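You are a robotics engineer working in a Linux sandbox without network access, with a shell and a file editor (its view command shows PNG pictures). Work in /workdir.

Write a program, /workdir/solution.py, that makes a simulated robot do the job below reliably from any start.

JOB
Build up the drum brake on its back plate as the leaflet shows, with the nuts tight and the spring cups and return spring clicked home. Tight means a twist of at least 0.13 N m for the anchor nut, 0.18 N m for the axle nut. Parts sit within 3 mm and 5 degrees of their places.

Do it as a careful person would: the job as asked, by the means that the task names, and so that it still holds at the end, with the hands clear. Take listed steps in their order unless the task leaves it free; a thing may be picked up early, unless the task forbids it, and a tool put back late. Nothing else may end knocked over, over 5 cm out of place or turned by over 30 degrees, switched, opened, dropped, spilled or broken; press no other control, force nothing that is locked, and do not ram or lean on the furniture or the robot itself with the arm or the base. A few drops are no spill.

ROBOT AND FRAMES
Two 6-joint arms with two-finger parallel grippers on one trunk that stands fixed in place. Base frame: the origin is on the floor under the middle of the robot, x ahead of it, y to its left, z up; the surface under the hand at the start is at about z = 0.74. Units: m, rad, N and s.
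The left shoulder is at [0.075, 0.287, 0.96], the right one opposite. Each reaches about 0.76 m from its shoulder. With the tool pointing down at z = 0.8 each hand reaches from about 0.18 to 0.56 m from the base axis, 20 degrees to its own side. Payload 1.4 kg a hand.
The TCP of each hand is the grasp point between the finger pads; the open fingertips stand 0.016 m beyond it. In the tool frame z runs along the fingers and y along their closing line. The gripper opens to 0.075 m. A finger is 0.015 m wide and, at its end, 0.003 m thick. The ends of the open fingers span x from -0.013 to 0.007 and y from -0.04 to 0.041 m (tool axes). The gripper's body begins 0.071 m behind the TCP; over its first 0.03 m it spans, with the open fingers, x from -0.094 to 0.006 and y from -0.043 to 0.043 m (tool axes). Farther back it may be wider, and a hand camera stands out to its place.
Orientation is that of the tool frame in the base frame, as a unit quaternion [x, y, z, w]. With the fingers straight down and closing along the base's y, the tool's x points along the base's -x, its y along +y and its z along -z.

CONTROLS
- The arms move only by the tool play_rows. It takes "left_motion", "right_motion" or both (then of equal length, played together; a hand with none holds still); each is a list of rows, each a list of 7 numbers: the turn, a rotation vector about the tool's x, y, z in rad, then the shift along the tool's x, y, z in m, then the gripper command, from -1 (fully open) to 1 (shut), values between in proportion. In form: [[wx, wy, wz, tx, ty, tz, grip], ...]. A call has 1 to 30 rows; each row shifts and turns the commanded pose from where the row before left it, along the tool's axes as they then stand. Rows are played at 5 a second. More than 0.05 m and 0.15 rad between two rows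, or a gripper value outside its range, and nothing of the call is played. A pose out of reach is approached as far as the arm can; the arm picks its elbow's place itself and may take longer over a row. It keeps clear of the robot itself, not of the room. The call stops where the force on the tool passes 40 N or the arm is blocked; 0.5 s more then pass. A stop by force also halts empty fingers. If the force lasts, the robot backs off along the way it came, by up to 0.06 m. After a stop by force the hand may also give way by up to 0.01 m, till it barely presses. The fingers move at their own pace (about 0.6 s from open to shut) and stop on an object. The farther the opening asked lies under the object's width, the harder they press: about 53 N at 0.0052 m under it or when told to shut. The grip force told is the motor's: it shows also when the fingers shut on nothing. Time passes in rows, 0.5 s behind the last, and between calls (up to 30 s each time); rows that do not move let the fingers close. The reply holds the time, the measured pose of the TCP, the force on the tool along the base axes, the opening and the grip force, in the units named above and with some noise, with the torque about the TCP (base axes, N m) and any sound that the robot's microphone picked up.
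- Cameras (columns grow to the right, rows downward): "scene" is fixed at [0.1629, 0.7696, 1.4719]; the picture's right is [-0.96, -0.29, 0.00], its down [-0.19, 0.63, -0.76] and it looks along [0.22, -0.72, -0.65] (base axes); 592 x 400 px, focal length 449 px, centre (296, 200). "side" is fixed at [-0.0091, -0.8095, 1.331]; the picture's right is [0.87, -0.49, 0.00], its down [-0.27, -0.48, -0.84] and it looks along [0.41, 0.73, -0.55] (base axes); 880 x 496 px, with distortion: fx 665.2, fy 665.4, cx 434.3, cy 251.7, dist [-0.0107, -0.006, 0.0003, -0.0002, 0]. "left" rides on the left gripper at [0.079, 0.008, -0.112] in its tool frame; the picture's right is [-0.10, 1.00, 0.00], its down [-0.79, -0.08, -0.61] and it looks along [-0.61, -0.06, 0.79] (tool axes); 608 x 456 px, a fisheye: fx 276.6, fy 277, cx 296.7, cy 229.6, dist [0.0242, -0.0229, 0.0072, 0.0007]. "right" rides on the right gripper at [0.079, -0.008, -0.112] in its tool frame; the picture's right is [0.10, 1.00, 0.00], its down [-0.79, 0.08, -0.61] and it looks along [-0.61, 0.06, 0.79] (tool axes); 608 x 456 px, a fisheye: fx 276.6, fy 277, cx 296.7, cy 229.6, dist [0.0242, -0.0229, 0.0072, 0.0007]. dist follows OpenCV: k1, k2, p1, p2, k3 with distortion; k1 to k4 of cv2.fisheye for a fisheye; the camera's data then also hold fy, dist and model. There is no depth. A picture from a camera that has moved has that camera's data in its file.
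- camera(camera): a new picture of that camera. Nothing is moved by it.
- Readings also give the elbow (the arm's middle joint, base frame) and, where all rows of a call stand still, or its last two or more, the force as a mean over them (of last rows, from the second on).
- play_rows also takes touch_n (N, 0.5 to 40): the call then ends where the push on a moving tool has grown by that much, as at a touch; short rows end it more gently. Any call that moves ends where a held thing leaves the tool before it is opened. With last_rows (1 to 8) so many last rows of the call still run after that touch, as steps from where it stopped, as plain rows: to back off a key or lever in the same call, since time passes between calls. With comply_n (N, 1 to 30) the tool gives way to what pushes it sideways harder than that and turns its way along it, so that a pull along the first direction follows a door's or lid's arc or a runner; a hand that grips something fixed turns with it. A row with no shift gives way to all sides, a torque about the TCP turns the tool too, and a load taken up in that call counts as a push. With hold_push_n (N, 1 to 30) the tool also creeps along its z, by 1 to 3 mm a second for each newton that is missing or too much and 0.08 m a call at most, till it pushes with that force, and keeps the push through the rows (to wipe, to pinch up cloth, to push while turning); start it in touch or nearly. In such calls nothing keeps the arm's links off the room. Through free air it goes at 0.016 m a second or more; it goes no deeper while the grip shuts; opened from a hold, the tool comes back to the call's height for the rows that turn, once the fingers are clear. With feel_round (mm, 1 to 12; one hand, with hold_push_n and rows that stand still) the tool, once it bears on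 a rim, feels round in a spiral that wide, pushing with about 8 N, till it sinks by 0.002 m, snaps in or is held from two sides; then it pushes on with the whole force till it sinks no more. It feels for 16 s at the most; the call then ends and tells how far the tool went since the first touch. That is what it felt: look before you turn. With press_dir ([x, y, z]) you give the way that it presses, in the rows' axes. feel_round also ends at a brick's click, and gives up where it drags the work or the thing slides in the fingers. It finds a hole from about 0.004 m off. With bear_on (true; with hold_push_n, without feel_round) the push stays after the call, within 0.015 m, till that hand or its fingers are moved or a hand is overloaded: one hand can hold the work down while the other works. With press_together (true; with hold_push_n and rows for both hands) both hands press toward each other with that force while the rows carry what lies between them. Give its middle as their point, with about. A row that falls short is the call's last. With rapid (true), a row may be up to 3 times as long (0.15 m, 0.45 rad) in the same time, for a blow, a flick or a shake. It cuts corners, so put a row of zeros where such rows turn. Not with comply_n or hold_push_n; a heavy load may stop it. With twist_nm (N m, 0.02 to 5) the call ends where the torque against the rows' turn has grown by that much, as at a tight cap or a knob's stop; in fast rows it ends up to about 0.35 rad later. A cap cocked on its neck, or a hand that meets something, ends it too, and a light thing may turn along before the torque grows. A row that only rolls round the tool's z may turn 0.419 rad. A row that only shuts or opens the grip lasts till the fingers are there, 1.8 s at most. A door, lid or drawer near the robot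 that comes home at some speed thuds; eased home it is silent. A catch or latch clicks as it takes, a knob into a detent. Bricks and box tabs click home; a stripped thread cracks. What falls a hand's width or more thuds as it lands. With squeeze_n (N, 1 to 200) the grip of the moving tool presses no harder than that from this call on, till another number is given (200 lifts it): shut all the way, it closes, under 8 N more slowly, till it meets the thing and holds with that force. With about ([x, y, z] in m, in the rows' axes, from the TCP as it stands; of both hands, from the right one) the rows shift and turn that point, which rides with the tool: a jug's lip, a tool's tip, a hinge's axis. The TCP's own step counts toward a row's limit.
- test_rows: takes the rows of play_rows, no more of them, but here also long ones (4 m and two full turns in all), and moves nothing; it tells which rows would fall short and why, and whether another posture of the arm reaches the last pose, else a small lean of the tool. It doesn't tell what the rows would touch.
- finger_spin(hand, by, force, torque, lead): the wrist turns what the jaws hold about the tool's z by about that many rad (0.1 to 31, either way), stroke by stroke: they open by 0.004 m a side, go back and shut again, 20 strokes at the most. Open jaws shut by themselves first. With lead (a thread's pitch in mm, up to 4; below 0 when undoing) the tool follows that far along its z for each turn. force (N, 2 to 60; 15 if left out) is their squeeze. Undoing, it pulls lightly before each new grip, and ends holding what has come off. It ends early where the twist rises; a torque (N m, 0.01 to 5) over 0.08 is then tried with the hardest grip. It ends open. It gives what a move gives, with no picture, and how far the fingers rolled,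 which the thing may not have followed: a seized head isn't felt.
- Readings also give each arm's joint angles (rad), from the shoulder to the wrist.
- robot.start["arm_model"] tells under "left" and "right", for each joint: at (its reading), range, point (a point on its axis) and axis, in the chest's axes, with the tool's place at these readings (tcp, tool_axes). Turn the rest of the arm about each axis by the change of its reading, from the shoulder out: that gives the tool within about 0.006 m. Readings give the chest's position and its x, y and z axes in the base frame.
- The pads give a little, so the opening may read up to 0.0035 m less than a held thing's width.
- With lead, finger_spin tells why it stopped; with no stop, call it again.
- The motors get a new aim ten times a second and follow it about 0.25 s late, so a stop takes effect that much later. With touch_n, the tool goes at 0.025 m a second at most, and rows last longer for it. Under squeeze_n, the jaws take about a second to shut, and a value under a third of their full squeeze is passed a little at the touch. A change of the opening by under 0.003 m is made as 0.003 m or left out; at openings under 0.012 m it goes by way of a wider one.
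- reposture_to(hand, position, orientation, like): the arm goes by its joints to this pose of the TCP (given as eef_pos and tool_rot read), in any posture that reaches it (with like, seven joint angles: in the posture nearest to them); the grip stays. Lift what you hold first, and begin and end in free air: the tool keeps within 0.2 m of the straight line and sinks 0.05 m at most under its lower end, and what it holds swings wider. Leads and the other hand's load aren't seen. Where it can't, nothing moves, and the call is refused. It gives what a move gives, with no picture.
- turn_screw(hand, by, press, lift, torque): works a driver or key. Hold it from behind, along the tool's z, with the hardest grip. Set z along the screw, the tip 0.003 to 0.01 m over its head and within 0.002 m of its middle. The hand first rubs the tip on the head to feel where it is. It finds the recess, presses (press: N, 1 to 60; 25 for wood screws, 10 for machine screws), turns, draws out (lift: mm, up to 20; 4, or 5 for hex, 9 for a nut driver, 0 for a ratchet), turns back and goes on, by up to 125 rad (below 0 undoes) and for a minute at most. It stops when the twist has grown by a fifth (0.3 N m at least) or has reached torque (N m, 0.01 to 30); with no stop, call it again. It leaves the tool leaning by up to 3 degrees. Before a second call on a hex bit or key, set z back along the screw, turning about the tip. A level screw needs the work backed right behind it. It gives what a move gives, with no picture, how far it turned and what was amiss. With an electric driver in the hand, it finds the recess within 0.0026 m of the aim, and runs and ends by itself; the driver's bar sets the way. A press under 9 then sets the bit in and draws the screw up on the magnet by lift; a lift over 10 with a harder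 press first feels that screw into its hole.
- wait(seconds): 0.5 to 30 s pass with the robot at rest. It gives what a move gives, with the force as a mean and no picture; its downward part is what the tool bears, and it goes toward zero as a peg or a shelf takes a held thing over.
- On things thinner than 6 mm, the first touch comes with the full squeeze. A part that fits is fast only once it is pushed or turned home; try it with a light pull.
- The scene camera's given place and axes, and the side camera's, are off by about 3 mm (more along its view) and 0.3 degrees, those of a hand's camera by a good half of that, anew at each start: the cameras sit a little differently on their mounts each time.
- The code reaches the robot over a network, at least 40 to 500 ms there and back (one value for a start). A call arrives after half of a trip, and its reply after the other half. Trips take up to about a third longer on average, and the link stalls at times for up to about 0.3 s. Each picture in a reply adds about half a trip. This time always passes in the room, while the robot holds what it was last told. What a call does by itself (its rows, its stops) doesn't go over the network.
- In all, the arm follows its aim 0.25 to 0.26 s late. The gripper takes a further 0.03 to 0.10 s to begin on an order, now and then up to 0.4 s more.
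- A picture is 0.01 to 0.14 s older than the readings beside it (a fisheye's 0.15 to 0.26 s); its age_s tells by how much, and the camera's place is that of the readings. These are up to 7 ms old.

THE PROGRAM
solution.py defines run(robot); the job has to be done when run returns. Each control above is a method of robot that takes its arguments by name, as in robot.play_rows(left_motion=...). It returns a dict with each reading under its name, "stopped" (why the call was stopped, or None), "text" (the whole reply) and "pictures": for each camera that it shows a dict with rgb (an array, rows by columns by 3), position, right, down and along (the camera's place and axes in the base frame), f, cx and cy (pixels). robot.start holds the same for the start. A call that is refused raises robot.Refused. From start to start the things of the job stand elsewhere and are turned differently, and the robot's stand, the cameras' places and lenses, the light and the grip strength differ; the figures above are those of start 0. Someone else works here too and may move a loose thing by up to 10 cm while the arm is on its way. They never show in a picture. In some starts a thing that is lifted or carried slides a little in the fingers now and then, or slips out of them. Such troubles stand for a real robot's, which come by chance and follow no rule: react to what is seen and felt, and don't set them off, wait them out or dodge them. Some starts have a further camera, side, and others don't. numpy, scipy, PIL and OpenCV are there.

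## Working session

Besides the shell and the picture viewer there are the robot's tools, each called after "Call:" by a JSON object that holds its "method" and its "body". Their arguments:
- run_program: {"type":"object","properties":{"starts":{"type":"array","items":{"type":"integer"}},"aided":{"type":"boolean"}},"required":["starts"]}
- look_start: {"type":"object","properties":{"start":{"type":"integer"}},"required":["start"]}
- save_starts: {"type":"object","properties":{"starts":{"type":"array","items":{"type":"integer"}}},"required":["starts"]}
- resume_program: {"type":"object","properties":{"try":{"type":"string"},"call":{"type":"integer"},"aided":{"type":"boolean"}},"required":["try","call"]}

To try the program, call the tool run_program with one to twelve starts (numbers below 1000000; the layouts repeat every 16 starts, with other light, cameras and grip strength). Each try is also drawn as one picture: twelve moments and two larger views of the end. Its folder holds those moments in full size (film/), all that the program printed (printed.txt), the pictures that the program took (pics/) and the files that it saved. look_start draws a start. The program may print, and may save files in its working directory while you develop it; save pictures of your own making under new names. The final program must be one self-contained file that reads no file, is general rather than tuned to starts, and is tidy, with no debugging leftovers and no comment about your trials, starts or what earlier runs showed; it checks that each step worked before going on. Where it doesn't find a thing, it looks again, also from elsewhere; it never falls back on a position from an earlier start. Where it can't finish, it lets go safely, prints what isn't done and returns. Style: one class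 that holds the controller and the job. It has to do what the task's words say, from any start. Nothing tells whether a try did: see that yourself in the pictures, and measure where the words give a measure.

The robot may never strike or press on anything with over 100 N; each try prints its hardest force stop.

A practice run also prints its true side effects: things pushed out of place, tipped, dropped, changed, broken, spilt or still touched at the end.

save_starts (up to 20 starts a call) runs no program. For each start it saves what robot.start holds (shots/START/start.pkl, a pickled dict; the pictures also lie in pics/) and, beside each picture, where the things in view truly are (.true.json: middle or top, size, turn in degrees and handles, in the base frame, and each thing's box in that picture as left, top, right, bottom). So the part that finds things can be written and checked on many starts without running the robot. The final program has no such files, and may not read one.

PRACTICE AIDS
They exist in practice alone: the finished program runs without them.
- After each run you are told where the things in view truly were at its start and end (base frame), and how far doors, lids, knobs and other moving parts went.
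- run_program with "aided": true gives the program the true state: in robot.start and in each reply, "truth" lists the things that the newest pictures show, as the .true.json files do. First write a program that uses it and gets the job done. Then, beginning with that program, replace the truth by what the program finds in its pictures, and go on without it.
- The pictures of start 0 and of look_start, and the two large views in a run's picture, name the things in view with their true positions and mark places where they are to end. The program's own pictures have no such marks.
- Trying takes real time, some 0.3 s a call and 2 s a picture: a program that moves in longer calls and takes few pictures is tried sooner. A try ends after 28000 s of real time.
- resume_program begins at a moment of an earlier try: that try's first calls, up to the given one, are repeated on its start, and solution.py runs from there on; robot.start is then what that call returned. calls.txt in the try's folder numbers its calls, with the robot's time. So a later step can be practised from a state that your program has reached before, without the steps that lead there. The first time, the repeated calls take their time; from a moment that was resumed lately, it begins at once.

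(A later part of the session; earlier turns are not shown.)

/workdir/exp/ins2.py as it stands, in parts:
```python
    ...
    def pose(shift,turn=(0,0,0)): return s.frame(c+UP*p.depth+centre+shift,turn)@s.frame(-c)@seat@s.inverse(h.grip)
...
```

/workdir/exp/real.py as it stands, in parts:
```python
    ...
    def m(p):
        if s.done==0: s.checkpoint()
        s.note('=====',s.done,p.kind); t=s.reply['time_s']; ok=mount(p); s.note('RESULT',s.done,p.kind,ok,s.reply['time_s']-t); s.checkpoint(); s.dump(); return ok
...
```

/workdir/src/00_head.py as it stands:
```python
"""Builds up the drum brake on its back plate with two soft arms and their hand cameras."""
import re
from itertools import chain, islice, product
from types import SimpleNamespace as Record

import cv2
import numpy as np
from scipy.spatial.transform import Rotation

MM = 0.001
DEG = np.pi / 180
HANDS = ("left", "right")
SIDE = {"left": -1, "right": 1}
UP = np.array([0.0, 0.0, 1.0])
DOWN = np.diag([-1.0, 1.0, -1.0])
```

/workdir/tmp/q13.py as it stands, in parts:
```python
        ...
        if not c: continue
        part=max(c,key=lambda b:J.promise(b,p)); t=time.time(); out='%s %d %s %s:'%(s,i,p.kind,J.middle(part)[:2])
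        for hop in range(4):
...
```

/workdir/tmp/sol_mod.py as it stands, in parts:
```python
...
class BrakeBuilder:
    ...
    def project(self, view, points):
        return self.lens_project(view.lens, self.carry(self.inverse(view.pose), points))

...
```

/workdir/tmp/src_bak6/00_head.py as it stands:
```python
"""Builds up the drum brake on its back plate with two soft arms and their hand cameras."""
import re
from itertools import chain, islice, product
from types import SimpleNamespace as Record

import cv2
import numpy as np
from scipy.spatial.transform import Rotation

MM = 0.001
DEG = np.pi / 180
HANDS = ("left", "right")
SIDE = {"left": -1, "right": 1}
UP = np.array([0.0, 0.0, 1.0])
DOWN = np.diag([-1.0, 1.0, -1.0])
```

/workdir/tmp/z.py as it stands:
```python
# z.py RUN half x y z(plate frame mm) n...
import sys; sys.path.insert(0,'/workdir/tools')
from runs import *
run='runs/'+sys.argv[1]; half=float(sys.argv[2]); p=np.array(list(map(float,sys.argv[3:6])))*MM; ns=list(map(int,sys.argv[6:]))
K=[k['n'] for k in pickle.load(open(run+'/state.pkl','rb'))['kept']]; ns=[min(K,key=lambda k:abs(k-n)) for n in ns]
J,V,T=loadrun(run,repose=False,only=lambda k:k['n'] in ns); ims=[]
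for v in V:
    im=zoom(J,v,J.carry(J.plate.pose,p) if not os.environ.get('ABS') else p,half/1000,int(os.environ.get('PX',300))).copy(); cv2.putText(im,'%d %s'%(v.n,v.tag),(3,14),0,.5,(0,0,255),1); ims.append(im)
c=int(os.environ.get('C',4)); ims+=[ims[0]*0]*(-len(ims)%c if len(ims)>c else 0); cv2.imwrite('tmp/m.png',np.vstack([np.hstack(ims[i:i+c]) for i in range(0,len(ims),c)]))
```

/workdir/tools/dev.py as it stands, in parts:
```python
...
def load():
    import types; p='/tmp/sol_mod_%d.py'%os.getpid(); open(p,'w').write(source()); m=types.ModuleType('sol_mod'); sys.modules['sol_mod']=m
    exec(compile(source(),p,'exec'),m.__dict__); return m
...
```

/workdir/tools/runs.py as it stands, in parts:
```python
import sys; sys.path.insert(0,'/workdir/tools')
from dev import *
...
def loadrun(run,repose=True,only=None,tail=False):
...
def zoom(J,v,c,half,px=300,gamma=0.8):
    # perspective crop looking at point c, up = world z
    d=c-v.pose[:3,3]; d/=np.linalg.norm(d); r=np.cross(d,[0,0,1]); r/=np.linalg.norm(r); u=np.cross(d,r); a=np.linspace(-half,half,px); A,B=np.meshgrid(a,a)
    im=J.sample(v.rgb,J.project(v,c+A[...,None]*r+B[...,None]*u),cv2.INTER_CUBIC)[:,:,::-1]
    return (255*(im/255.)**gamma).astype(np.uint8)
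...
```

View /workdir/tmp/m.png

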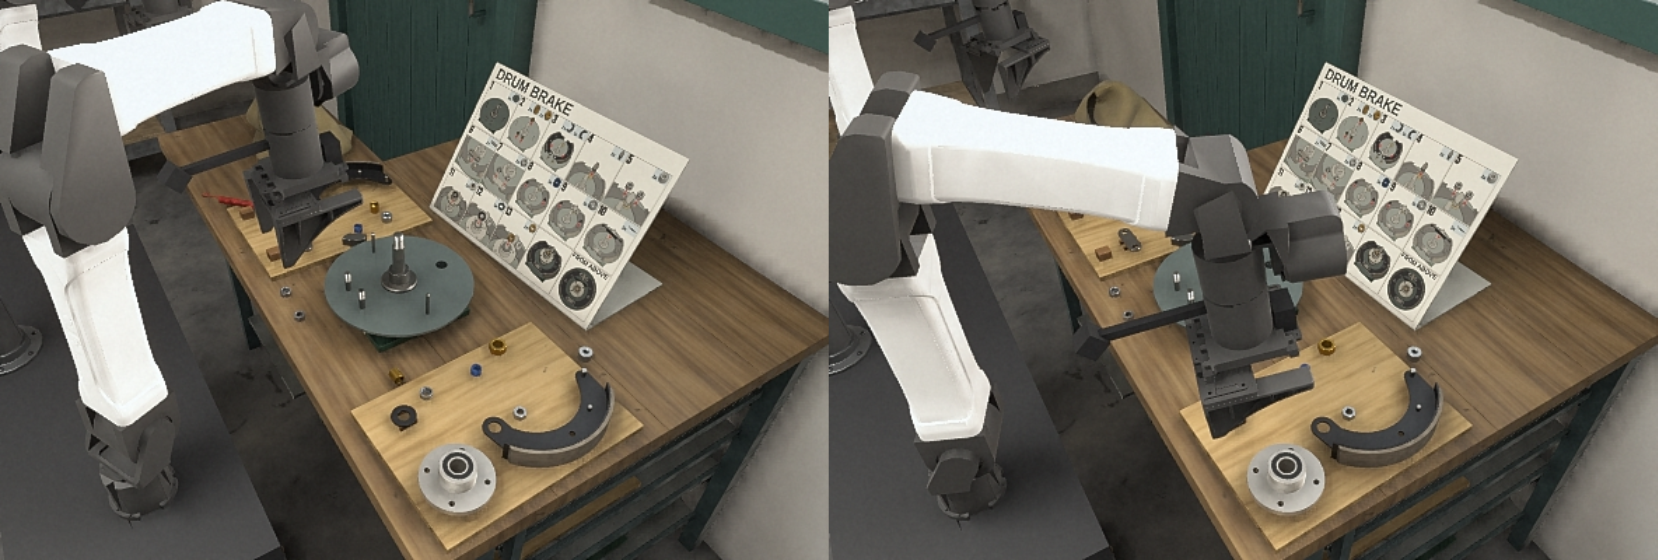

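```bash
cd /workdir; grep -h " plate " runs/02[0-7]*/log.txt | awk '{print $5}' | sort -n | head -20 | tr '\n' ' '; echo; sed -n '/def circle_plate/,$p' src/40_calib.py; sed -n '/def survey/,/^    def [a-z_]*(/p' src/*.py; grep -n "PARKED\|SURVEY" src/05_class.py src/00_head.py; ABS=1 PX=400 C=4 python tmp/z.py 027_start119 70 420 -360 760 294 300 302 316 343 360; python - <<'E'
import pickle
K=pickle.load(open('/workdir/runs/027_start119/state.pkl','rb'))['kept']
print([(k['n'],k['hand'][0],k['tag'][:12]) for k in K if 270<k['n']<380])
E
```

```text
now now now 11.2 21.5 35.8 45.1 48.3 49.2 60.9 62.2 64 65.8 66.8 68.5 70.9 71.5 72.2 72.3 73 
    def survey(self):
        """Pictures of the whole table from both hands, which keep apart by going round in opposite senses."""
        views = []
        for number, stances in enumerate(zip(SURVEY, SURVEY[::-1])):
            for hand in self.hands:
                hand.opening = FULL_OPENING if number < 3 else 0.0
            self.move_both([self.stance(hand, *stance) for hand, stance in zip(self.hands, stances)])
            views += [self.look(hand) for hand in self.hands]
        return views

    def get_bearings(self):
src/05_class.py:27:PARKED = (0.3, 0.4, 0.98, 15, 5)
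src/05_class.py:28:DETOURS = ((0.36, 0.2, 1.0, -10, 5), (0.4, 0.05, 1.0, -30, 10), PARKED)
src/05_class.py:29:SURVEY = ((0.3, 0.44, 0.95, 10, 3), (0.3, 0.26, 0.95, -10, 3), (0.3, 0.07, 0.95, -25, 5), (0.43, 0.07, 0.95, -25, 18),
[(276, 'r', 'check right '), (278, 'r', 'inspect cams'), (280, 'r', 'inspect cams'), (283, 'r', 'take camshaf'), (294, 'r', 'set down cam'), (301, 'r', 'inspect cams'), (303, 'r', 'inspect cams'), (306, 'l', 'inspect roll'), (308, 'l', 'inspect roll'), (311, 'r', 'inspect anch'), (313, 'r', 'inspect anch'), (315, 'r', 'inspect cup'), (317, 'r', 'inspect cup'), (320, 'l', 'inspect anch'), (322, 'l', 'inspect anch'), (324, 'l', 'inspect cup'), (326, 'l', 'inspect cup'), (328, 'l', 'resurvey'), (330, 'l', 'resurvey'), (332, 'l', 'resurvey'), (334, 'l', 'resurvey'), (336, 'l', 'resurvey'), (338, 'l', 'resurvey'), (340, 'l', 'resurvey'), (342, 'l', 'resurvey'), (344, 'l', 'resurvey'), (346, 'l', 'resurvey'), (348, 'l', 'resurvey'), (351, 'r', 'resurvey'), (353, 'r', 'resurvey'), (355, 'r', 'resurvey'), (357, 'r', 'resurvey'), (359, 'r', 'resurvey'), (361, 'r', 'resurvey'), (363, 'r', 'resurvey'), (365, 'r', 'resurvey'), (367, 'r', 'resurvey'), (369, 'r', 'resurvey'), (371, 'r', 'resurvey'), (373, 'r', 'inspect roll'), (375, 'r', 'inspect roll'), (377, 'r', 'inspect wash'), (379, 'r', 'inspect wash')]
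```

View /workdir/tmp/m.png

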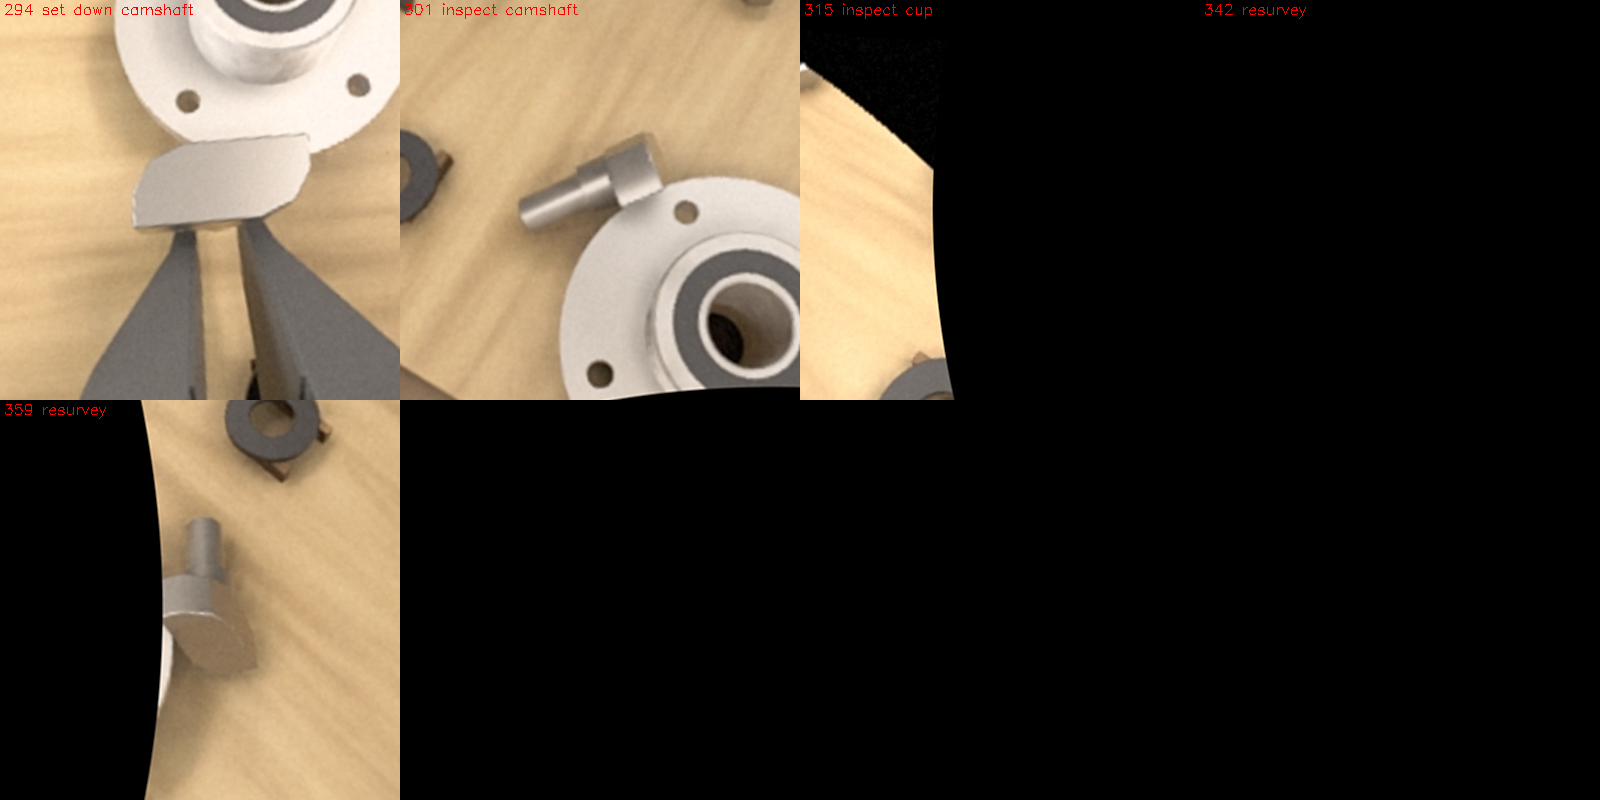

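```bash
cd /workdir; cat src/05_class.py | sed -n 1,154p; grep -n "camshaft" src/15_shapes.py
```

```text
# The arm: joint limits, the dead band that friction gives each joint, and the signs of the dither that beats it.
JOINT_LOW = np.array([-2.583, -1.535, 0.46, -1.535, 0.035, -2.059])
JOINT_HIGH = np.array([3.019, 2.059, 3.054, 1.535, 3.106, 2.059])
JOINT_MIDDLE = np.array([0.3, 0.7, 1.5, 1.0, 1.57, 0.0])
JOINT_HOME = np.array([0.0, 0.38, 1.58, 1.18, 1.35, 0.0])
PLAY = np.array([0.45, 1.5, 0.9, 0.8, 0.8, 0.8]) * DEG
DITHER = np.array([0.55, 1.7, -1.25, 0.85, 0.85, 0.9]) * DEG
STIFFNESS = np.array([80.0, 80.0, 80.0, 10.0, 10.0, 10.0])
SHOULDER = {name: np.array([0.06, -0.3 * SIDE[name], 0.96]) for name in HANDS}
# An arm's errors, their usual values and spreads: joint offsets, sag per rad and backlash; the arm's shift and tilt.
ERROR_UNITS = np.r_[np.full(18, DEG), MM, MM, MM, DEG, DEG]
ARM_MEAN = ERROR_UNITS * np.r_[np.zeros(6), 0, 0.3, -0.15, -0.4, -0.35, 0, -0.19, -0.11, -0.04, -0.06, -0.14, -0.11, -1, 0, 2, 0, -1]
ARM_SPREAD = ERROR_UNITS * np.r_[0.7, 0.8, 0.9, 5, 2.5, 4, 0.2, 0.5, 0.5, 0.4, 0.4, 0.2, np.full(6, 0.08), 2, 2, 2, 0.3, 0.6]
TRUNK = ((0.07, 0.12, 2.0), (0.168, 0.45, 0.862))
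WRIST_TO_TCP = np.array([0.044, 0.0, 0.1663])
FULL_OPENING = 0.075
CAMERA_MOUNT = {"left": (0.079, 0.008, -0.1118, -0.4964, -0.5470, 1.6018),
                "right": (0.079, -0.008, -0.1118, -0.5345, -0.4838, 1.4152)}

# A finger in the tool frame, in mm: along z, the span in x and the thickness; and its two outlines as the camera sees them.
FINGER = np.array([[16, -6, 5.5, 3], [10, -10, 6.5, 3.5], [0, -17, 7, 5], [-10, -24, 8, 6.5], [-30, -38, 9, 13],
                   [-45, -52, 10, 20], [-62, -90, 11, 28]])
FINGER_LINES = (((-0.5, -0.3, 16.4), (-7.5, 0, 13.9), (-13.5, -0.5, 4.9), (-33.5, -0.4, -25.1)),
                ((3.5, 4.7, 14.9), (6.5, 5, -0.1), (7.5, 5.6, -10.1), (8, 8.5, -20.1), (8.5, 12.2, -30.1), (9.5, 17.2, -45.1)))

# Hand stances: x, y toward the hand's own side, z, heading toward that side and tilt (degrees).
PARKED = (0.3, 0.4, 0.98, 15, 5)
DETOURS = ((0.36, 0.2, 1.0, -10, 5), (0.4, 0.05, 1.0, -30, 10), PARKED)
SURVEY = ((0.3, 0.44, 0.95, 10, 3), (0.3, 0.26, 0.95, -10, 3), (0.3, 0.07, 0.95, -25, 5), (0.43, 0.07, 0.95, -25, 18),
          (0.45, 0.25, 0.95, -20, 14), (0.45, 0.43, 0.95, 15, 16), (0.57, 0.41, 0.95, 5, 33), (0.57, 0.25, 0.95, -10, 32),
          (0.54, 0.08, 0.95, -20, 35))

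# The patches of the table that a hand looks over again: x from the plate, and y toward the hand's own side.
PATCHES = ((-0.13, 0.43), (0, 0.43), (0.13, 0.43), (0.13, 0.29), (0, 0.29), (-0.13, 0.29), (-0.13, 0.15), (0, 0.15), (0.13, 0.15),
           (0.05, 0.02), (-0.13, 0.02))

TABLE_GUESS = 0.74
PLATE_HEIGHT = 0.05
BOARD_HEIGHT = 0.012
WORK_AREA = (0.17, 0.85, -0.65, 0.65)
MAP_CELL = 0.002
BLOB_FLOOR = 0.15
ROAMING = 0.13

# Places on the plate, the left shoe and the left board, in mm.
SIDES = (1, -1)
ANCHOR_PIN = (-80, 24)
STEADY_PIN = (0, 88)
ROLLER_PIN = (81.9, 22.3)
SPRING_POST = (45.5, 71.8)
CAM_HOLE = (82, 0)
CAM_HEAD = np.array([(9.3, -21), (9.3, 7.9), (5.7, 16), (-1, 20.4)])
TABLE_EDGES = (-200, -410)
CAMSHAFT_HOLDER = (60.2, 15.3)
SPRING_BLOCKS = (-138.4, 0, 16)
COIL_RADIUS = 6.35
COIL_END = 42
RING_RISE = 4.2
RING_WIRE = 1.25
RAG_HEAP = ((0, 110), (25, 102), (50, 85), (75, 60))

# Each kind of part: how many, its colour, its order of symmetry about z (0: round), whether either end may be up,
# and the tilts (degrees, about its y) at which it lies still.
KINDS = {name: Record(count=count, colour=colour, order=order, reversible=reversible, rests=rests)
         for name, count, colour, order, reversible, rests in (
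             ("anchor bush", 2, "brass", 0, True, (0, 90)),
             ("cam bush", 1, "brass", 0, False, (0, 180, 74, 86)),
             ("left shoe", 1, "grey", 1, False, (0,)),
             ("right shoe", 1, "grey", 1, False, (0,)),
             ("camshaft", 1, "grey", 2, False, (0, 180, 86)),
             ("roller", 2, "grey", 0, True, (0, 90)),
             ("link", 1, "grey", 2, True, (0,)),
             ("anchor nut", 2, "grey", 6, True, (0, 90)),
             ("steady spring", 2, "blue", 0, True, (0, 90)),
             ("cup", 2, "grey", 0, False, (0, 180, 90)),
             ("return spring", 1, "red", 2, False, (0, 75, 180)),
             ("hub", 1, "grey", 0, False, (0,)),
             ("washer", 1, "grey", 0, True, (0,)),
             ("axle nut", 1, "brass", 6, True, (0, 90)))}
CLIPS = ("cup", "return spring")
ROUND_THE_CAM = ("camshaft", "roller", "return spring")
LARGE = ("left shoe", "right shoe", "hub", "return spring", "link", "camshaft")

# Where each kind can be pinched, in mm: the point, a direction, the width, and whether the fingers close along
# that direction or anywhere across it.
X, Y, Z = np.eye(3)
ALONG, ACROSS = True, False
FLATS = [(np.cos(angle), np.sin(angle), 0) for angle in np.arange(0, 180, 60) * DEG]
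WALL = [np.array([np.cos(angle), np.sin(angle), 0]) for angle in np.array([84, 90, 96]) * DEG]
PINCHES = {
    "anchor bush": [((0, 0, 10.5), Z, 17, ACROSS), ((0, 0, 9.5), Z, 19, ALONG)],
    "cam bush": [((0, 0, 18), Z, 28, ACROSS), ((0, 0, 5), Z, 18.4, ACROSS), ((0, 0, 10.5), Z, 21, ALONG)],
    "left shoe": [(110.75 * way + 27 * Z, way, 7.5, ALONG) for way in WALL],
    "right shoe": [(-110.75 * way + 27 * Z, way, 7.5, ALONG) for way in WALL],
    "camshaft": [((0, 0, 46), X, 18.6, ALONG), ((0, 0, 44), (0.09, 0.996, 0), 40.8, ALONG), ((0, 0, 15), Z, 13, ACROSS)],
    "roller": [((0, 0, 9), Z, 20.7, ACROSS), ((0, 0, 7), Z, 14, ALONG)],
    "link": [((0, y, z), X, 24, ALONG) for y, z in ((0, 5.5), (22, 3), (-22, 3))],
    "anchor nut": [((0, 0, 6), way, 16.8, ALONG) for way in FLATS] + [((0, 0, 4.9), Y, 19.4, ALONG), ((0, 0, 4.9), Z, 9.8, ALONG)],
    "steady spring": [((0, 0, 8), Z, 15.6, ACROSS)],
    "cup": [((0, 0, 5), Z, 18.8, ACROSS), ((0, 0, 4.6), Z, 9.2, ALONG)],
    "return spring": [((0, y, 0), Y, 12.8, ACROSS) for y in (0, 16, -16, 30, -30)],
    "hub": [((0, 0, 41), Z, 46.6, ACROSS)],
    "washer": [((0, 0, 3), Z, 36, ACROSS)],
    "axle nut": [((0, 0, 7.5), way, 24, ALONG) for way in FLATS] + [((0, 0, 6.5), Y, 27.7, ALONG), ((0, 0, 6.5), Z, 13, ALONG)]}
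CAM_PINCHES = [((0, 0, 45), way, 2 * np.abs(CAM_HEAD @ way[:2]).max(), ALONG)
               for way in [(np.sin(angle), np.cos(angle), 0) for angle in np.array([-30, -24, -14, 5, 90]) * DEG]]
PAD = np.array([0, 0, 10.5 * MM])
TILTS = np.r_[np.arange(-40, 45, 5), 45, np.arange(47.5, 54, 1.25), 55, 57.5, 60] * DEG
# Where room is short, a pinch may be moved ahead and up by so many mm; where reach is, back to the part's near side.
NUDGES = ((0, 0), (0, 2), (3, 0), (-3, 0), (0, 4), (3, 3), (-3, 3), (0, 6), (-3, 6), (0, 8), (-4, 8), (0, 12))
NEAR_NUDGES = ((-6, 0), (-6, 3), (-8, 1), (-8, 4))
# A roller may also be pinched this much higher, which keeps the fingers over the cam's head.
HIGH_PINCH = 7
# Under this strain a plan is good enough; a regrasp counts for that much.
EASY_STRAIN = 2.6
DETOUR_STRAIN = 0.8
# How far back the hand may slant on its first way up from a pinch, as from under the plate's rim.
SLANTS = (0, 0.02, 0.04)
# The tries to get a part onto its pin: the steps by which the aim is moved ahead and aside, and whether the part leans.
TRIES = ((0, 0, True), (0, 0, True), (0, 0, False), (1, 0, True), (-1, 0, True), (0, 0, True), (0, 1, False), (0, -1, False))

# The nuts are run down in a light grip, which slips before the plate would turn, and are then tried with a set torque.
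THREAD_PITCH = 1.5 * MM
THREAD_LENGTH = 9 * MM
SPANNER_PLAY = 14 * MM
SPANNER_SQUEEZE = 15
PROOF_TORQUE = {"anchor nut": 0.33, "axle nut": 0.4}
CLICK_FORCES = (20, 24, 28)

EDGE_FLOOR = 2.5
GRAIN_FLOOR = 5.0
EDGE_NOISE = 0.7
# A colour's stain: the two channels whose ratio tells it from wood, where the stain begins, how soon it is full,
# and within how many mm of a part it counts as that part's.
STAINS = {"grey": (2, 0, 0.05, 0.33, 5), "blue": (2, 0, 0.3, 0.5, 5), "brass": (1, 2, 0.1, 0.35, 5), "red": (0, 1, 0.12, 0.3, 20)}
# How much a grey face stains, by the upward part of the ray that it mirrors.
SHEEN = ((-1, 0.25), (0.15, 1))


class BrakeBuilder:
    """Controller and job: sees the parts, plans the grips and builds up the brake."""

    def __init__(self, robot):
        self.robot = robot
        self.hands = [self.make_hand(name) for name in HANDS]
        self.snapped, self.cam_square = False, True
        self.take_reply(robot.start)
        self.shapes = self.make_shapes()
        self.plate = Record(kind="plate", shape=self.shapes["plate"], pose=self.frame((0.5, 0, TABLE_GUESS + PLATE_HEIGHT)))
        self.plate_guess = self.plate.pose[:3, 3].copy()
        self.surroundings = self.body("surroundings", self.plate.pose)
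        self.site, self.spent, self.stops, self.done = None, [], 0, 0
        self.boards, self.loose, self.mounted, self.sightings = [], [], [], []

48:            "camshaft": shape(tube(13, 0, 24.4), tube(17.2, 24.4, 36), prism(np.vstack([CAM_HEAD, -CAM_HEAD]), 36, 50)),
```

```bash
cd /workdir; grep -h "camshaft" runs/027_start125/log.txt | head -12 | cut -c1-150; grep -h "camshaft" runs/027_start119/log.txt | head -12| cut -c1-150; for d in runs/02[3-7]*; do if grep -q "plan camshaft.*True" $d/log.txt 2>/dev/null; then echo $d; sed -n '/===== 5 /,/RESULT 5/p' $d/log.txt | grep -E "inspected camshaft|plan camshaft|shut|RESULT|LOST|PUT" | cut -d' ' -f4-11 | tr '\n' ';' | cut -c1-700; echo; fi; done
```

```text
52 109 295 large camshaft [0.5631 0.366 0.7636] -0.184
52 109 296 large camshaft [0.1804 0.1946 0.7779] 0.0475
52 109 297 large camshaft [0.3948 0.2448 0.7737] -0.174
52 109 298 large camshaft [0.552 -0.4101 0.7632] -0.16
52 109 300 large camshaft [0.5676 0.3366 0.7642] 0.0126
52 109 332 large camshaft [0.4817 0.2818 0.7781] 0.572
52 109 333 large camshaft [0.4124 -0.3855 0.7805] -0.106
52 109 335 large camshaft [0.3948 0.2463 0.774] -0.186
52 109 336 large camshaft [0.1796 0.186 0.7818] 0.0247
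52 109 336 large camshaft [0.38 -0.3925 0.78] -0.0834
52 109 442 stock camshaft [0.4817 0.2818 0.7781] 0.376 {'camshaft': 0.57}
52 109 442 stock washer [0.4451 -0.2406 0.7635] 1.71e-06 {'camshaft': -0.11, 'roller': -0.08, 'anchor nut': -0.06, 'cup': -0.05, 'washer': 0.63}
62 165 319 large camshaft [0.3436 -0.0448 0.7658] 0.645
62 165 320 large camshaft [0.3472 -0.4634 0.7573] 0.0339
62 165 320 large camshaft [0.3415 -0.4113 0.7568] -0.157
62 165 321 large camshaft [0.3369 -0.4637 0.7467] -0.0519
62 165 322 large camshaft [0.1838 0.1873 0.7789] 0.0473
62 165 354 large camshaft [0.3316 -0.4073 0.7772] -0.164
62 165 355 large camshaft [0.3937 -0.4155 0.7823] -0.136
62 165 357 large camshaft [0.3362 0.2109 0.784] -0.156
62 165 358 large camshaft [0.3389 0.1991 0.7776] -0.173
62 165 359 large camshaft [0.3459 -0.4634 0.7568] 0.0407
62 165 472 stock camshaft [0.3436 -0.0448 0.7658] 0.251 {'camshaft': 0.64}
62 165 472 stock washer [0.3948 -0.2906 0.7651] 1.71e-06 {'camshaft': 0.02, 'roller': 0.01, 'cup': 0.02, 'anchor nut': 0.05, 'washer': 0.66}
runs/026_start103
inspected camshaft [0.3441 -0.0897 0.7495] 86 0.403 camshaft/86:0.40;plan camshaft ('right', 2.26, 45) True;shut right 13 12.5 52.8;inspected camshaft [0.36 -0.1281 0.7492] 86 0.393 camshaft/86:0.39;plan camshaft ('right', 1.28, -20) False;shut right 40.8 39.7 53.1;PUT True;RESULT 5 camshaft True 198;

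runs/026_start106
inspected camshaft [0.6731 0.117 0.7775] 0 0.325 camshaft/0:0.32;plan camshaft ('left', 0.19, 45) True;shut left 40.8 40 58;inspected camshaft [0.4059 -0.1955 0.767] 0.485 0.568 camshaft/0:0.56;plan camshaft ('right', 0.14, 40) False;shut right 18.6 18.2 58.4;PUT True;RESULT 5 camshaft True 207;

runs/026_start109
inspected camshaft [0.463 0.3054 0.7618] 86 0.38 camshaft/86:0.37;plan camshaft ('left', 0.77, 51) True;shut left 13 12.1 56;inspected camshaft [0.4193 0.0739 0.7495] 86 0.373 camshaft/86:0.37;plan camshaft ('left', 0.82, 40) True;shut left 13 12.5 56.3;inspected camshaft [0.4261 0.0826 0.7487] 86 0.389 camshaft/86:0.39;plan camshaft ('left', 1.54, -25) True;shut left 40.8 39.8 55.9;inspected camshaft [0.401 -0.1429 0.7666] 1.21e-06 0.62 camshaft/0:0.62;plan camshaft ('right', 0.19, 45) False;shut right 18.6 18.3 56.3;LOST camshaft 0;inspected camshaft [0.3994 -0.1116 0.7492] 86 0.325 camshaft/86:0.32;plan camshaft ('left', 1.31, 50) True;inspected camshaft [0.4 -0.1107 0.7477] 86 0.414 cams

runs/026_start110
inspected camshaft [0.4807 0.3883 0.7665] 1.21e-06 0.606 camshaft/0:0.61;plan camshaft ('left', 0.0, 10) True;shut left 18.6 18.5 53.4;inspected camshaft [0.4069 -0.0935 0.7653] 1.21e-06 0.709 camshaft/0:0.71;plan camshaft ('right', 0.15, 40) False;shut right 18.6 18.5 53.9;PUT True;shut right 33.9 33 15.9;shut left 45.9 45.4 14.4;RESULT 5 camshaft True 320;

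runs/027_start114
inspected camshaft [0.3632 0.0963 0.75] 86 0.474 camshaft/86:0.47;plan camshaft ('left', 1.17, 25) True;shut left 13 16.4 53.9;inspected camshaft [0.3624 0.0951 0.7499] 86 0.462 camshaft/86:0.46;plan camshaft ('left', 1.56, 40) True;shut left 13 16.4 48.3;inspected camshaft [0.3626 0.0948 0.7498] 86 0.465 camshaft/86:0.46;plan camshaft ('left', 2.37, 25) True;shut left 13 12.5 50.8;inspected camshaft [0.4256 0.1737 0.7639] 86 0.501 camshaft/86:0.50;plan camshaft ('left', 0.63, -15) False;shut left 40.8 39.8 53.3;PUT True;RESULT 5 camshaft True 362;

runs/027_start119
inspected camshaft [0.341 -0.0787 0.7493] 86 0.435 camshaft/86:0.43;plan camshaft ('right', 1.88, 45) True;shut right 13 12.5 52.9;RESULT 5 camshaft False 592;

runs/027_start122
inspected camshaft [0.6735 0.1159 0.7782] 1.71e-06 0.427 camshaft/0:0.42;plan camshaft ('left', 0.19, 45) True;shut left 40.8 39.5 58.5;LOST camshaft 0;inspected camshaft [0.4225 -0.2586 0.7623] 81.8 0.449 camshaft/86:0.44;plan camshaft None False;plan camshaft None False;plan camshaft None False;RESULT 5 camshaft False 673;

runs/027_start125
inspected camshaft [0.4592 0.2646 0.7616] 86 0.501 camshaft/86:0.50;plan camshaft ('left', 0.76, 51) True;inspected camshaft [0.4599 0.2657 0.7612] 86 0.497 camshaft/86:0.50;plan camshaft ('left', 1.36, 51) True;shut left 13 15.5 55.6;inspected camshaft [0.4579 0.2688 0.7618] 86 0.452 camshaft/86:0.45;plan camshaft ('left', 2.68, 55) True;inspected camshaft [0.4578 0.2688 0.7613] 86 0.48 camshaft/86:0.48;plan camshaft ('left', 3.15, 51) True;shut left 13 12.2 55.7;inspected camshaft [0.4298 0.0618 0.7495] 86 0.373 camshaft/86:0.37;plan camshaft None False;plan camshaft None False;RESULT 5 camshaft False 596;

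runs/027_start126
inspected camshaft [0.4816 0.3874 0.766] 0 0.627 camshaft/0:0.63;plan camshaft ('left', 0.0, 10) True;shut left 18.6 18.5 53.7;inspected camshaft [0.4045 -0.0732 0.7651] 0 0.675 camshaft/0:0.67;plan camshaft ('right', 0.15, 40) False;shut right 18.6 18.5 53.6;PUT True;RESULT 5 camshaft True 186;
```

```bash
cd /workdir; cat > tmp/seen.py <<'E'
# seen.py RUN x y z(base mm) a b : zooms of all views that show the point
import sys; sys.path.insert(0,'/workdir/tools')
from runs import *
run='runs/'+sys.argv[1]; p=np.array(list(map(float,sys.argv[2:5])))*MM; a,b=map(int,sys.argv[5:7]); half=float(os.environ.get('H',45))
J,V,T=loadrun(run,repose=False,only=lambda k:a<=k['n']<=b); ims=[]
for v in V:
    px=J.project(v,p[None])[0]
    if np.linalg.norm(v.pose[:3,3]-p)<.45 and 20<px[0]<590 and 20<px[1]<440 and v.free[int(px[1]),int(px[0])] and (p-v.pose[:3,3])@v.pose[:3,2]>0:
        im=zoom(J,v,p,half/1000,160).copy(); cv2.putText(im,'%d %s %s'%(v.n,v.hand.name[0],v.tag[:14]),(3,12),0,.4,(0,0,255),1); ims.append(im)
c=10; ims=ims[:40]; ims+=[ims[0]*0]*(-len(ims)%c); cv2.imwrite(os.environ.get('O','tmp/m.png'),np.vstack([np.hstack(ims[i:i+c]) for i in range(0,len(ims),c)]))
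E
O=tmp/a.png python tmp/seen.py 027_start119 343 -45 765 60 280; O=tmp/b.png python tmp/seen.py 027_start125 482 282 777 50 262; python -c "
import cv2,numpy as np
cv2.imwrite('tmp/m.png',np.vstack([cv2.imread('tmp/a.png'),cv2.imread('tmp/b.png')]))"
```

```text
(no output)
```

View /workdir/tmp/m.png

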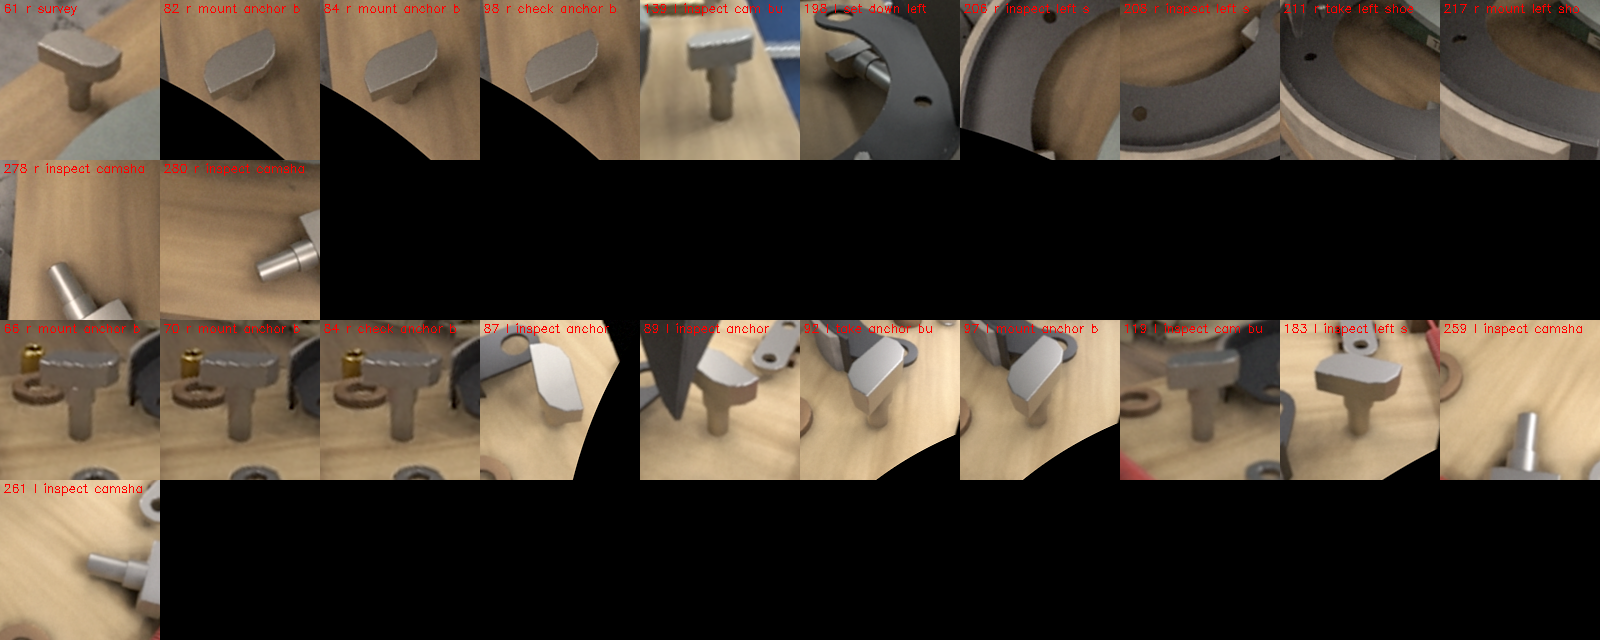

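```bash
cd /workdir; cat src/50_move.py; sed -n '/===== 3 /,/RESULT 3/p' runs/027_start125/log.txt | cut -c1-140 | head -24
```

```text
    # ------------------------------------------------------------------ moving clear of things

    def table_height(self):
        return self.plate.pose[2, 3] - PLATE_HEIGHT

    def obstacles(self, *but):
        stand = self.body("stand", self.plate.pose)
        return [body for body in (self.plate, stand, self.surroundings, *self.boards, *self.mounted, *self.loose)
                if not any(body is other for other in but)]

    def arm_balls(self, hand, joints, opening, load=None):
        """Balls that fill a hand, its forearm and what it holds: centres per posture, radii, and which are fingers."""
        fingers = self.finger_balls(opening)
        balls = np.vstack([fingers, hand.balls] + ([] if load is None else [load]))
        pose, elbow, pitch_point, roll_point = self.linkage(hand, joints)
        centres = balls[:, :3] @ np.swapaxes(pose[..., :3, :3], -1, -2) + pose[..., None, :3, 3]
        outward = pitch_point - hand.shoulder
        across = np.cross(UP, outward) / np.linalg.norm(outward[..., :2], axis=-1, keepdims=True)
        motor = roll_point + np.cross(across, roll_point - pitch_point)
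        links = np.stack([motor, pitch_point] + [elbow + (pitch_point - elbow) * share for share in (0, 0.25, 0.5, 0.75)], -2)
        radii = np.r_[balls[:, 3], 0.045, np.full(5, 0.055)]
        return np.concatenate([centres, links], -2), radii, np.arange(len(radii)) < len(fingers)

    def gaps(self, hand, joints, opening, bodies, load=None, limit=0.03, alone=False):
        """Per posture and ball, the room left to the table, the bodies, the trunk and the other arm."""
        centres, radii, fingers = self.arm_balls(hand, joints, opening, load)
        room = np.empty(centres.shape[:-1])
        for group, largest in ((radii <= 0.02, 0.02), (radii > 0.02, 0.055)):
            room[..., group] = self.distance(bodies, centres[..., group, :], limit + largest)
        room = np.minimum(room, centres[..., 2] - self.table_height())
        for front, side, top in TRUNK:
            room = np.minimum(room, np.linalg.norm(np.maximum(np.abs(centres) - [front, side, top], 0), axis=-1))
        room = np.minimum(room, np.linalg.norm(centres - hand.shoulder + UP * 0.02, axis=-1) - 0.09)
        other = self.other(hand)
        theirs, their_radii, _ = self.arm_balls(other, self.true_joints(other), other.opening)
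        large = their_radii > 0.006
        if not alone and np.linalg.norm(centres[..., -6:, None, :] - theirs[-6:], axis=-1).min() < 0.45:
            for centre, radius in zip(theirs[large], their_radii[large]):
                room = np.minimum(room, np.linalg.norm(centres - centre, axis=-1) - radius - 0.02)
        return np.minimum(room - radii, limit), fingers

    def other(self, hand):
        return self.hands[hand is self.hands[0]]

    def nearer_hand(self, body):
        return min(self.hands, key=lambda hand: np.linalg.norm(hand.shoulder - body.pose[:3, 3]))

    def load_balls(self, hand):
        """Small balls along the outlines of what the hand holds, in the tool frame."""
        if hand.held is None:
            return None
        balls = hand.held.shape.balls
        balls = balls[::max(1, len(balls) // 90)]
        return np.c_[self.carry(hand.grip, balls[:, :3]), balls[:, 3]]

    def raised(self, hand, pose, rise):
        """Joint angles along a way up from a pose that draws back toward the shoulder where reach runs out."""
        back, backs = (hand.shoulder - pose[:3, 3]) * [1, 1, 0], np.arange(0, 0.2, 0.004)
        steps = backs[:, None] * back / np.linalg.norm(back)
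        way = []
        for height in np.linspace(0, rise, int(rise / 0.02) + 2):
            joints = self.solve(hand, self.frames(pose[:3, 3] + UP * height + steps, pose[:3, :3]))
            way.append(joints[np.argmax(np.minimum(self.slack(hand, joints), 0.1) - backs) if height else 0])
        return np.array(way)

    def passage(self, hand, start, pose):
        """A way between two poses, up, across and down, as low as leaves room: the room that it lacks, and its legs with their paces."""
        bodies, load, best = self.obstacles(), self.load_balls(hand), None
        for level in (0, *np.arange(0.84, 1.05, 0.03)):
            up, down = (self.raised(hand, end, max(level - end[2, 3], 0)) for end in (start, pose))
            across = np.linspace(up[-1], down[-1], 25)
            room = self.gaps(hand, np.vstack([up, across, down[::-1]]), hand.opening, bodies, load)[0].min(1)
            ends = np.r_[room[:len(up)] - min(room[0] - 0.003, 0.012), room[-len(down):] - min(room[-1] - 0.003, 0.012)]
            travelled = np.linalg.norm(np.diff(self.forward(hand, across)[:, :3], axis=0) * [0.1, 0.1, 0.1, 1], axis=(1, 2)).sum()
            lack = -min(room[len(up):-len(down)].min() - min(0.025, 0.004 + 0.3 * travelled), ends.min())
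            if best is None or lack < best[0] - 0.001:
                best = lack, [(up, 0.45), (across[[0, -1]], 1.0), (down[::-1], 0.45)]
            if lack <= 0:
                break
        return best

    def route(self, hand, pose):
        """Rows of true joint angles to a pose, by a detour where the direct passage is too tight."""
        start = self.tool_pose(hand)
        lack, legs = self.passage(hand, start, pose)
        for stance in DETOURS:
            if lack > 5 * MM:
                via = self.stance(hand, *stance)
                first, second = self.passage(hand, start, via), self.passage(hand, via, pose)
                if max(first[0], second[0]) < lack - 3 * MM:
                    lack, legs = max(first[0], second[0]), first[1] + second[1]
        self.note("route", hand.name, -lack / MM, len(legs))  #dev
        rows = [self.spaced(hand, corners, pace) for corners, pace in legs if np.abs(corners[0] - corners[-1]).max() > 1e-4]
        return np.vstack([*rows, legs[-1][0][-1:]])

    def led(self, hand, rows):
        """Commands for rows of true joint angles, each joint led by its dead band in the way that it moves."""
        aims = self.aim_for(hand, rows)
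        speed = np.diff(np.vstack([hand.joints, aims]), axis=0)
        lead, leads = np.clip((hand.command - hand.joints) / PLAY, -1, 1), []
        for step in speed:
            lead = np.clip(lead + step / (0.3 * DEG), -0.9, 0.9)
            leads.append(lead * PLAY)
        return aims + leads

    def within_row_limits(self, hand, rows):
        """The rows, with more put between those that lie too far apart."""
        rows = np.vstack([hand.command, rows])
        while True:
            poses = self.forward(hand, rows)
            shifts = np.linalg.norm(np.diff(poses[:, :3, 3], axis=0), axis=1) / 0.048
            turns = np.linalg.norm(np.diff(poses[:, :3, :3], axis=0), axis=(1, 2)) / np.sqrt(2) / 0.143
            counts = np.maximum(shifts, turns).astype(int) + 1
            if counts.max() == 1:
                return rows[1:]
            rows = np.vstack([rows[:1]] + [np.linspace(a, b, count + 1)[1:] for a, b, count in zip(rows, rows[1:], counts)])

    def glide(self, *tracks):
        """Plays (hand, true joint angles per row) tracks through free air.

        What the hands then lag by beyond their dead bands is load or drift, and is taken into their commands."""
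        self.play(*[(hand, self.led(hand, np.vstack([rows] + [rows[-1:]] * 2))) for hand, rows in tracks])
        for hand, _ in tracks:
            hand.command = hand.joints + hand.lag * PLAY

    def travel(self, hand, pose, exact=True):
        """Goes to a pose by a free way; exactly, or within a few millimetres."""
        hand.local = np.zeros(6)
        rows = self.route(hand, pose)
        if exact:
            self.settle(hand, pose, lead=self.led(hand, rows))
        else:
            self.glide((hand, rows))

    def open_to(self, hand, opening):
        """Has the fingers take an opening with their next move, after rising as far as that needs."""
        for _ in range(3):
            room, fingers = self.gaps(hand, self.true_joints(hand)[None], opening, self.obstacles())
            if opening != hand.opening and room[0, fingers].min() < 5 * MM:
                self.rise(hand, 0.03)
        hand.opening = opening

    def stance(self, hand, x, out, z, heading, tilt):
        """A tool pose given for either hand alike: out and heading count toward the hand's own side."""
        return self.frame((x, -hand.side * out, z), self.tool_turn(-hand.side * heading * DEG, tilt * DEG))

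    def move_both(self, poses):
        """Moves both hands at once, high over the table."""
        tracks = []
        for hand, pose in zip(self.hands, poses):
            hand.local = np.zeros(6)
            rows = self.spaced(hand, np.array([self.true_joints(hand), self.solve(hand, pose)]))
            tracks.append((hand, np.vstack([rows, rows[-1:]])))
        self.glide(*tracks)

    def park(self, hand):
        pose = self.stance(hand, *PARKED)
        if np.linalg.norm(self.tool_pose(hand)[:3, 3] - pose[:3, 3]) > 0.04:
            self.travel(hand, pose, exact=False)

    def survey(self):
        """Pictures of the whole table from both hands, which keep apart by going round in opposite senses."""
        views = []
        for number, stances in enumerate(zip(SURVEY, SURVEY[::-1])):
            for hand in self.hands:
                hand.opening = FULL_OPENING if number < 3 else 0.0
            self.move_both([self.stance(hand, *stance) for hand, stance in zip(self.hands, stances)])
            views += [self.look(hand) for hand in self.hands]
        return views

    def get_bearings(self):
        """Finds the plate and calibrates the cameras and arms; gives the views of the table."""
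        self.move_both([self.stance(hand, *PARKED) for hand in self.hands])
        self.find_plate()
        views = self.survey()
        for hand in self.hands:
            self.calibrate_mount(hand, [view for view in views if view.hand is hand and view.width > FULL_OPENING - MM])
        for view in views:
            self.mask_gripper(view)
        self.calibrate(views)
        self.move_both([self.stance(hand, *PARKED) for hand in self.hands])
        for hand in self.hands:
            views += self.circle_plate(hand)
            self.park(hand)
        self.calibrate_arms(self.sightings, True)
        for view in views:
            self.repose(view)
        return views

    def circle_plate(self, hand):
        """Close views of the plate from several sides."""
        centre, views = self.plate.pose[:3, 3], []
        bearing = np.arctan2(*(centre - hand.shoulder)[1::-1])
        for turn, tilt in ((-50, 20), (0, 40), (0, 5), (50, 20)):
            heading = bearing + turn * DEG
            backs = np.arange(0.0, 0.2, 0.01)[:, None] * [np.cos(bearing), np.sin(bearing), 0]
            poses = self.frames(centre + UP * 0.135 - backs, self.tool_turn(heading, tilt * DEG))
            reachable = np.flatnonzero(self.slack(hand, self.solve(hand, poses)) > 0.12)
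            if len(reachable):
                self.travel(hand, poses[reachable[0]])
                views.append(self.look(hand))
                sighting = self.sight_plate(views[-1], 10)
                views[-1].fields = None
                self.sightings += [sighting] if sighting else []
        return views

178 495 791 ===== 3 left shoe
178 495 791 route right 4.47 3
179 500 794 route left 5 3
181 504 797 route left 5 3
183 508 800 inspected left shoe [0.6134 0.3137 0.7701] 1.21e-06 0.411 left shoe/0:0.37 right shoe/0:0.32 right shoe/1:0.27
183 508 801 plan left shoe ('left', 0.03, 25) False
183 508 801 route left 3.54 3
184 515 804 settle left [0.12 -0.32 0.05 -0.29 -0.11 0.19] [2.02 -1.76 3.24]
185 518 806 settle left [-0.00 -0.37 1.07 -0.71 0.02 0.04] [-0.93 -0.06 -1.50]
186 518 807 resight left shoe 0.461 [0.9398 0.5723 -0.0818]
187 524 811 settle left [0.09 0.03 -0.22 0.17 -0.13 0.08] [0.43 -1.47 0.81]
189 525 813 shut left 7.5 8.1 56.2
191 528 816 held left shoe [0.37 0.32 -0.04 -0.01 -0.07 -0.10] [-0.19 -0.01 0.45 0.72 -0.04 -0.34]
191 528 817 route left 3 3
193 536 822 settle left [0.15 -0.70 1.31 1.09 1.56 -0.53] [-6.78 7.32 -0.92]
194 540 825 settle left [0.01 -0.23 0.28 0.74 0.57 -0.38] [-2.98 3.61 0.07]
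195 543 828 settle left [0.15 -0.40 0.57 0.21 0.48 -0.04] [-2.40 0.95 0.65]
196 547 831 settle left [0.04 -0.06 0.77 -0.07 0.13 0.17] [-2.39 0.95 -3.48]
197 547 832 sight left 0.395 581 [-0.58 0.75 1.15] [-0.0617 0.4125 -0.1052]
197 547 832 located 0.395 [2.39 0.42 0.41]
197 547 832 held left shoe [0.40 0.35 0.03 -0.02 -0.01 -0.04] [-0.14 0.28 0.16 0.62 0.09 -0.34]
197 547 832 offset [-4.29 1.04 18.38]
198 551 835 settle left [0.01 0.02 -0.71 0.37 0.01 -0.09] [1.13 -0.57 3.23]
199 555 838 settle left [0.04 -0.25 -0.00 -0.05 0.02 -0.06] [0.45 -0.64 2.46]
```

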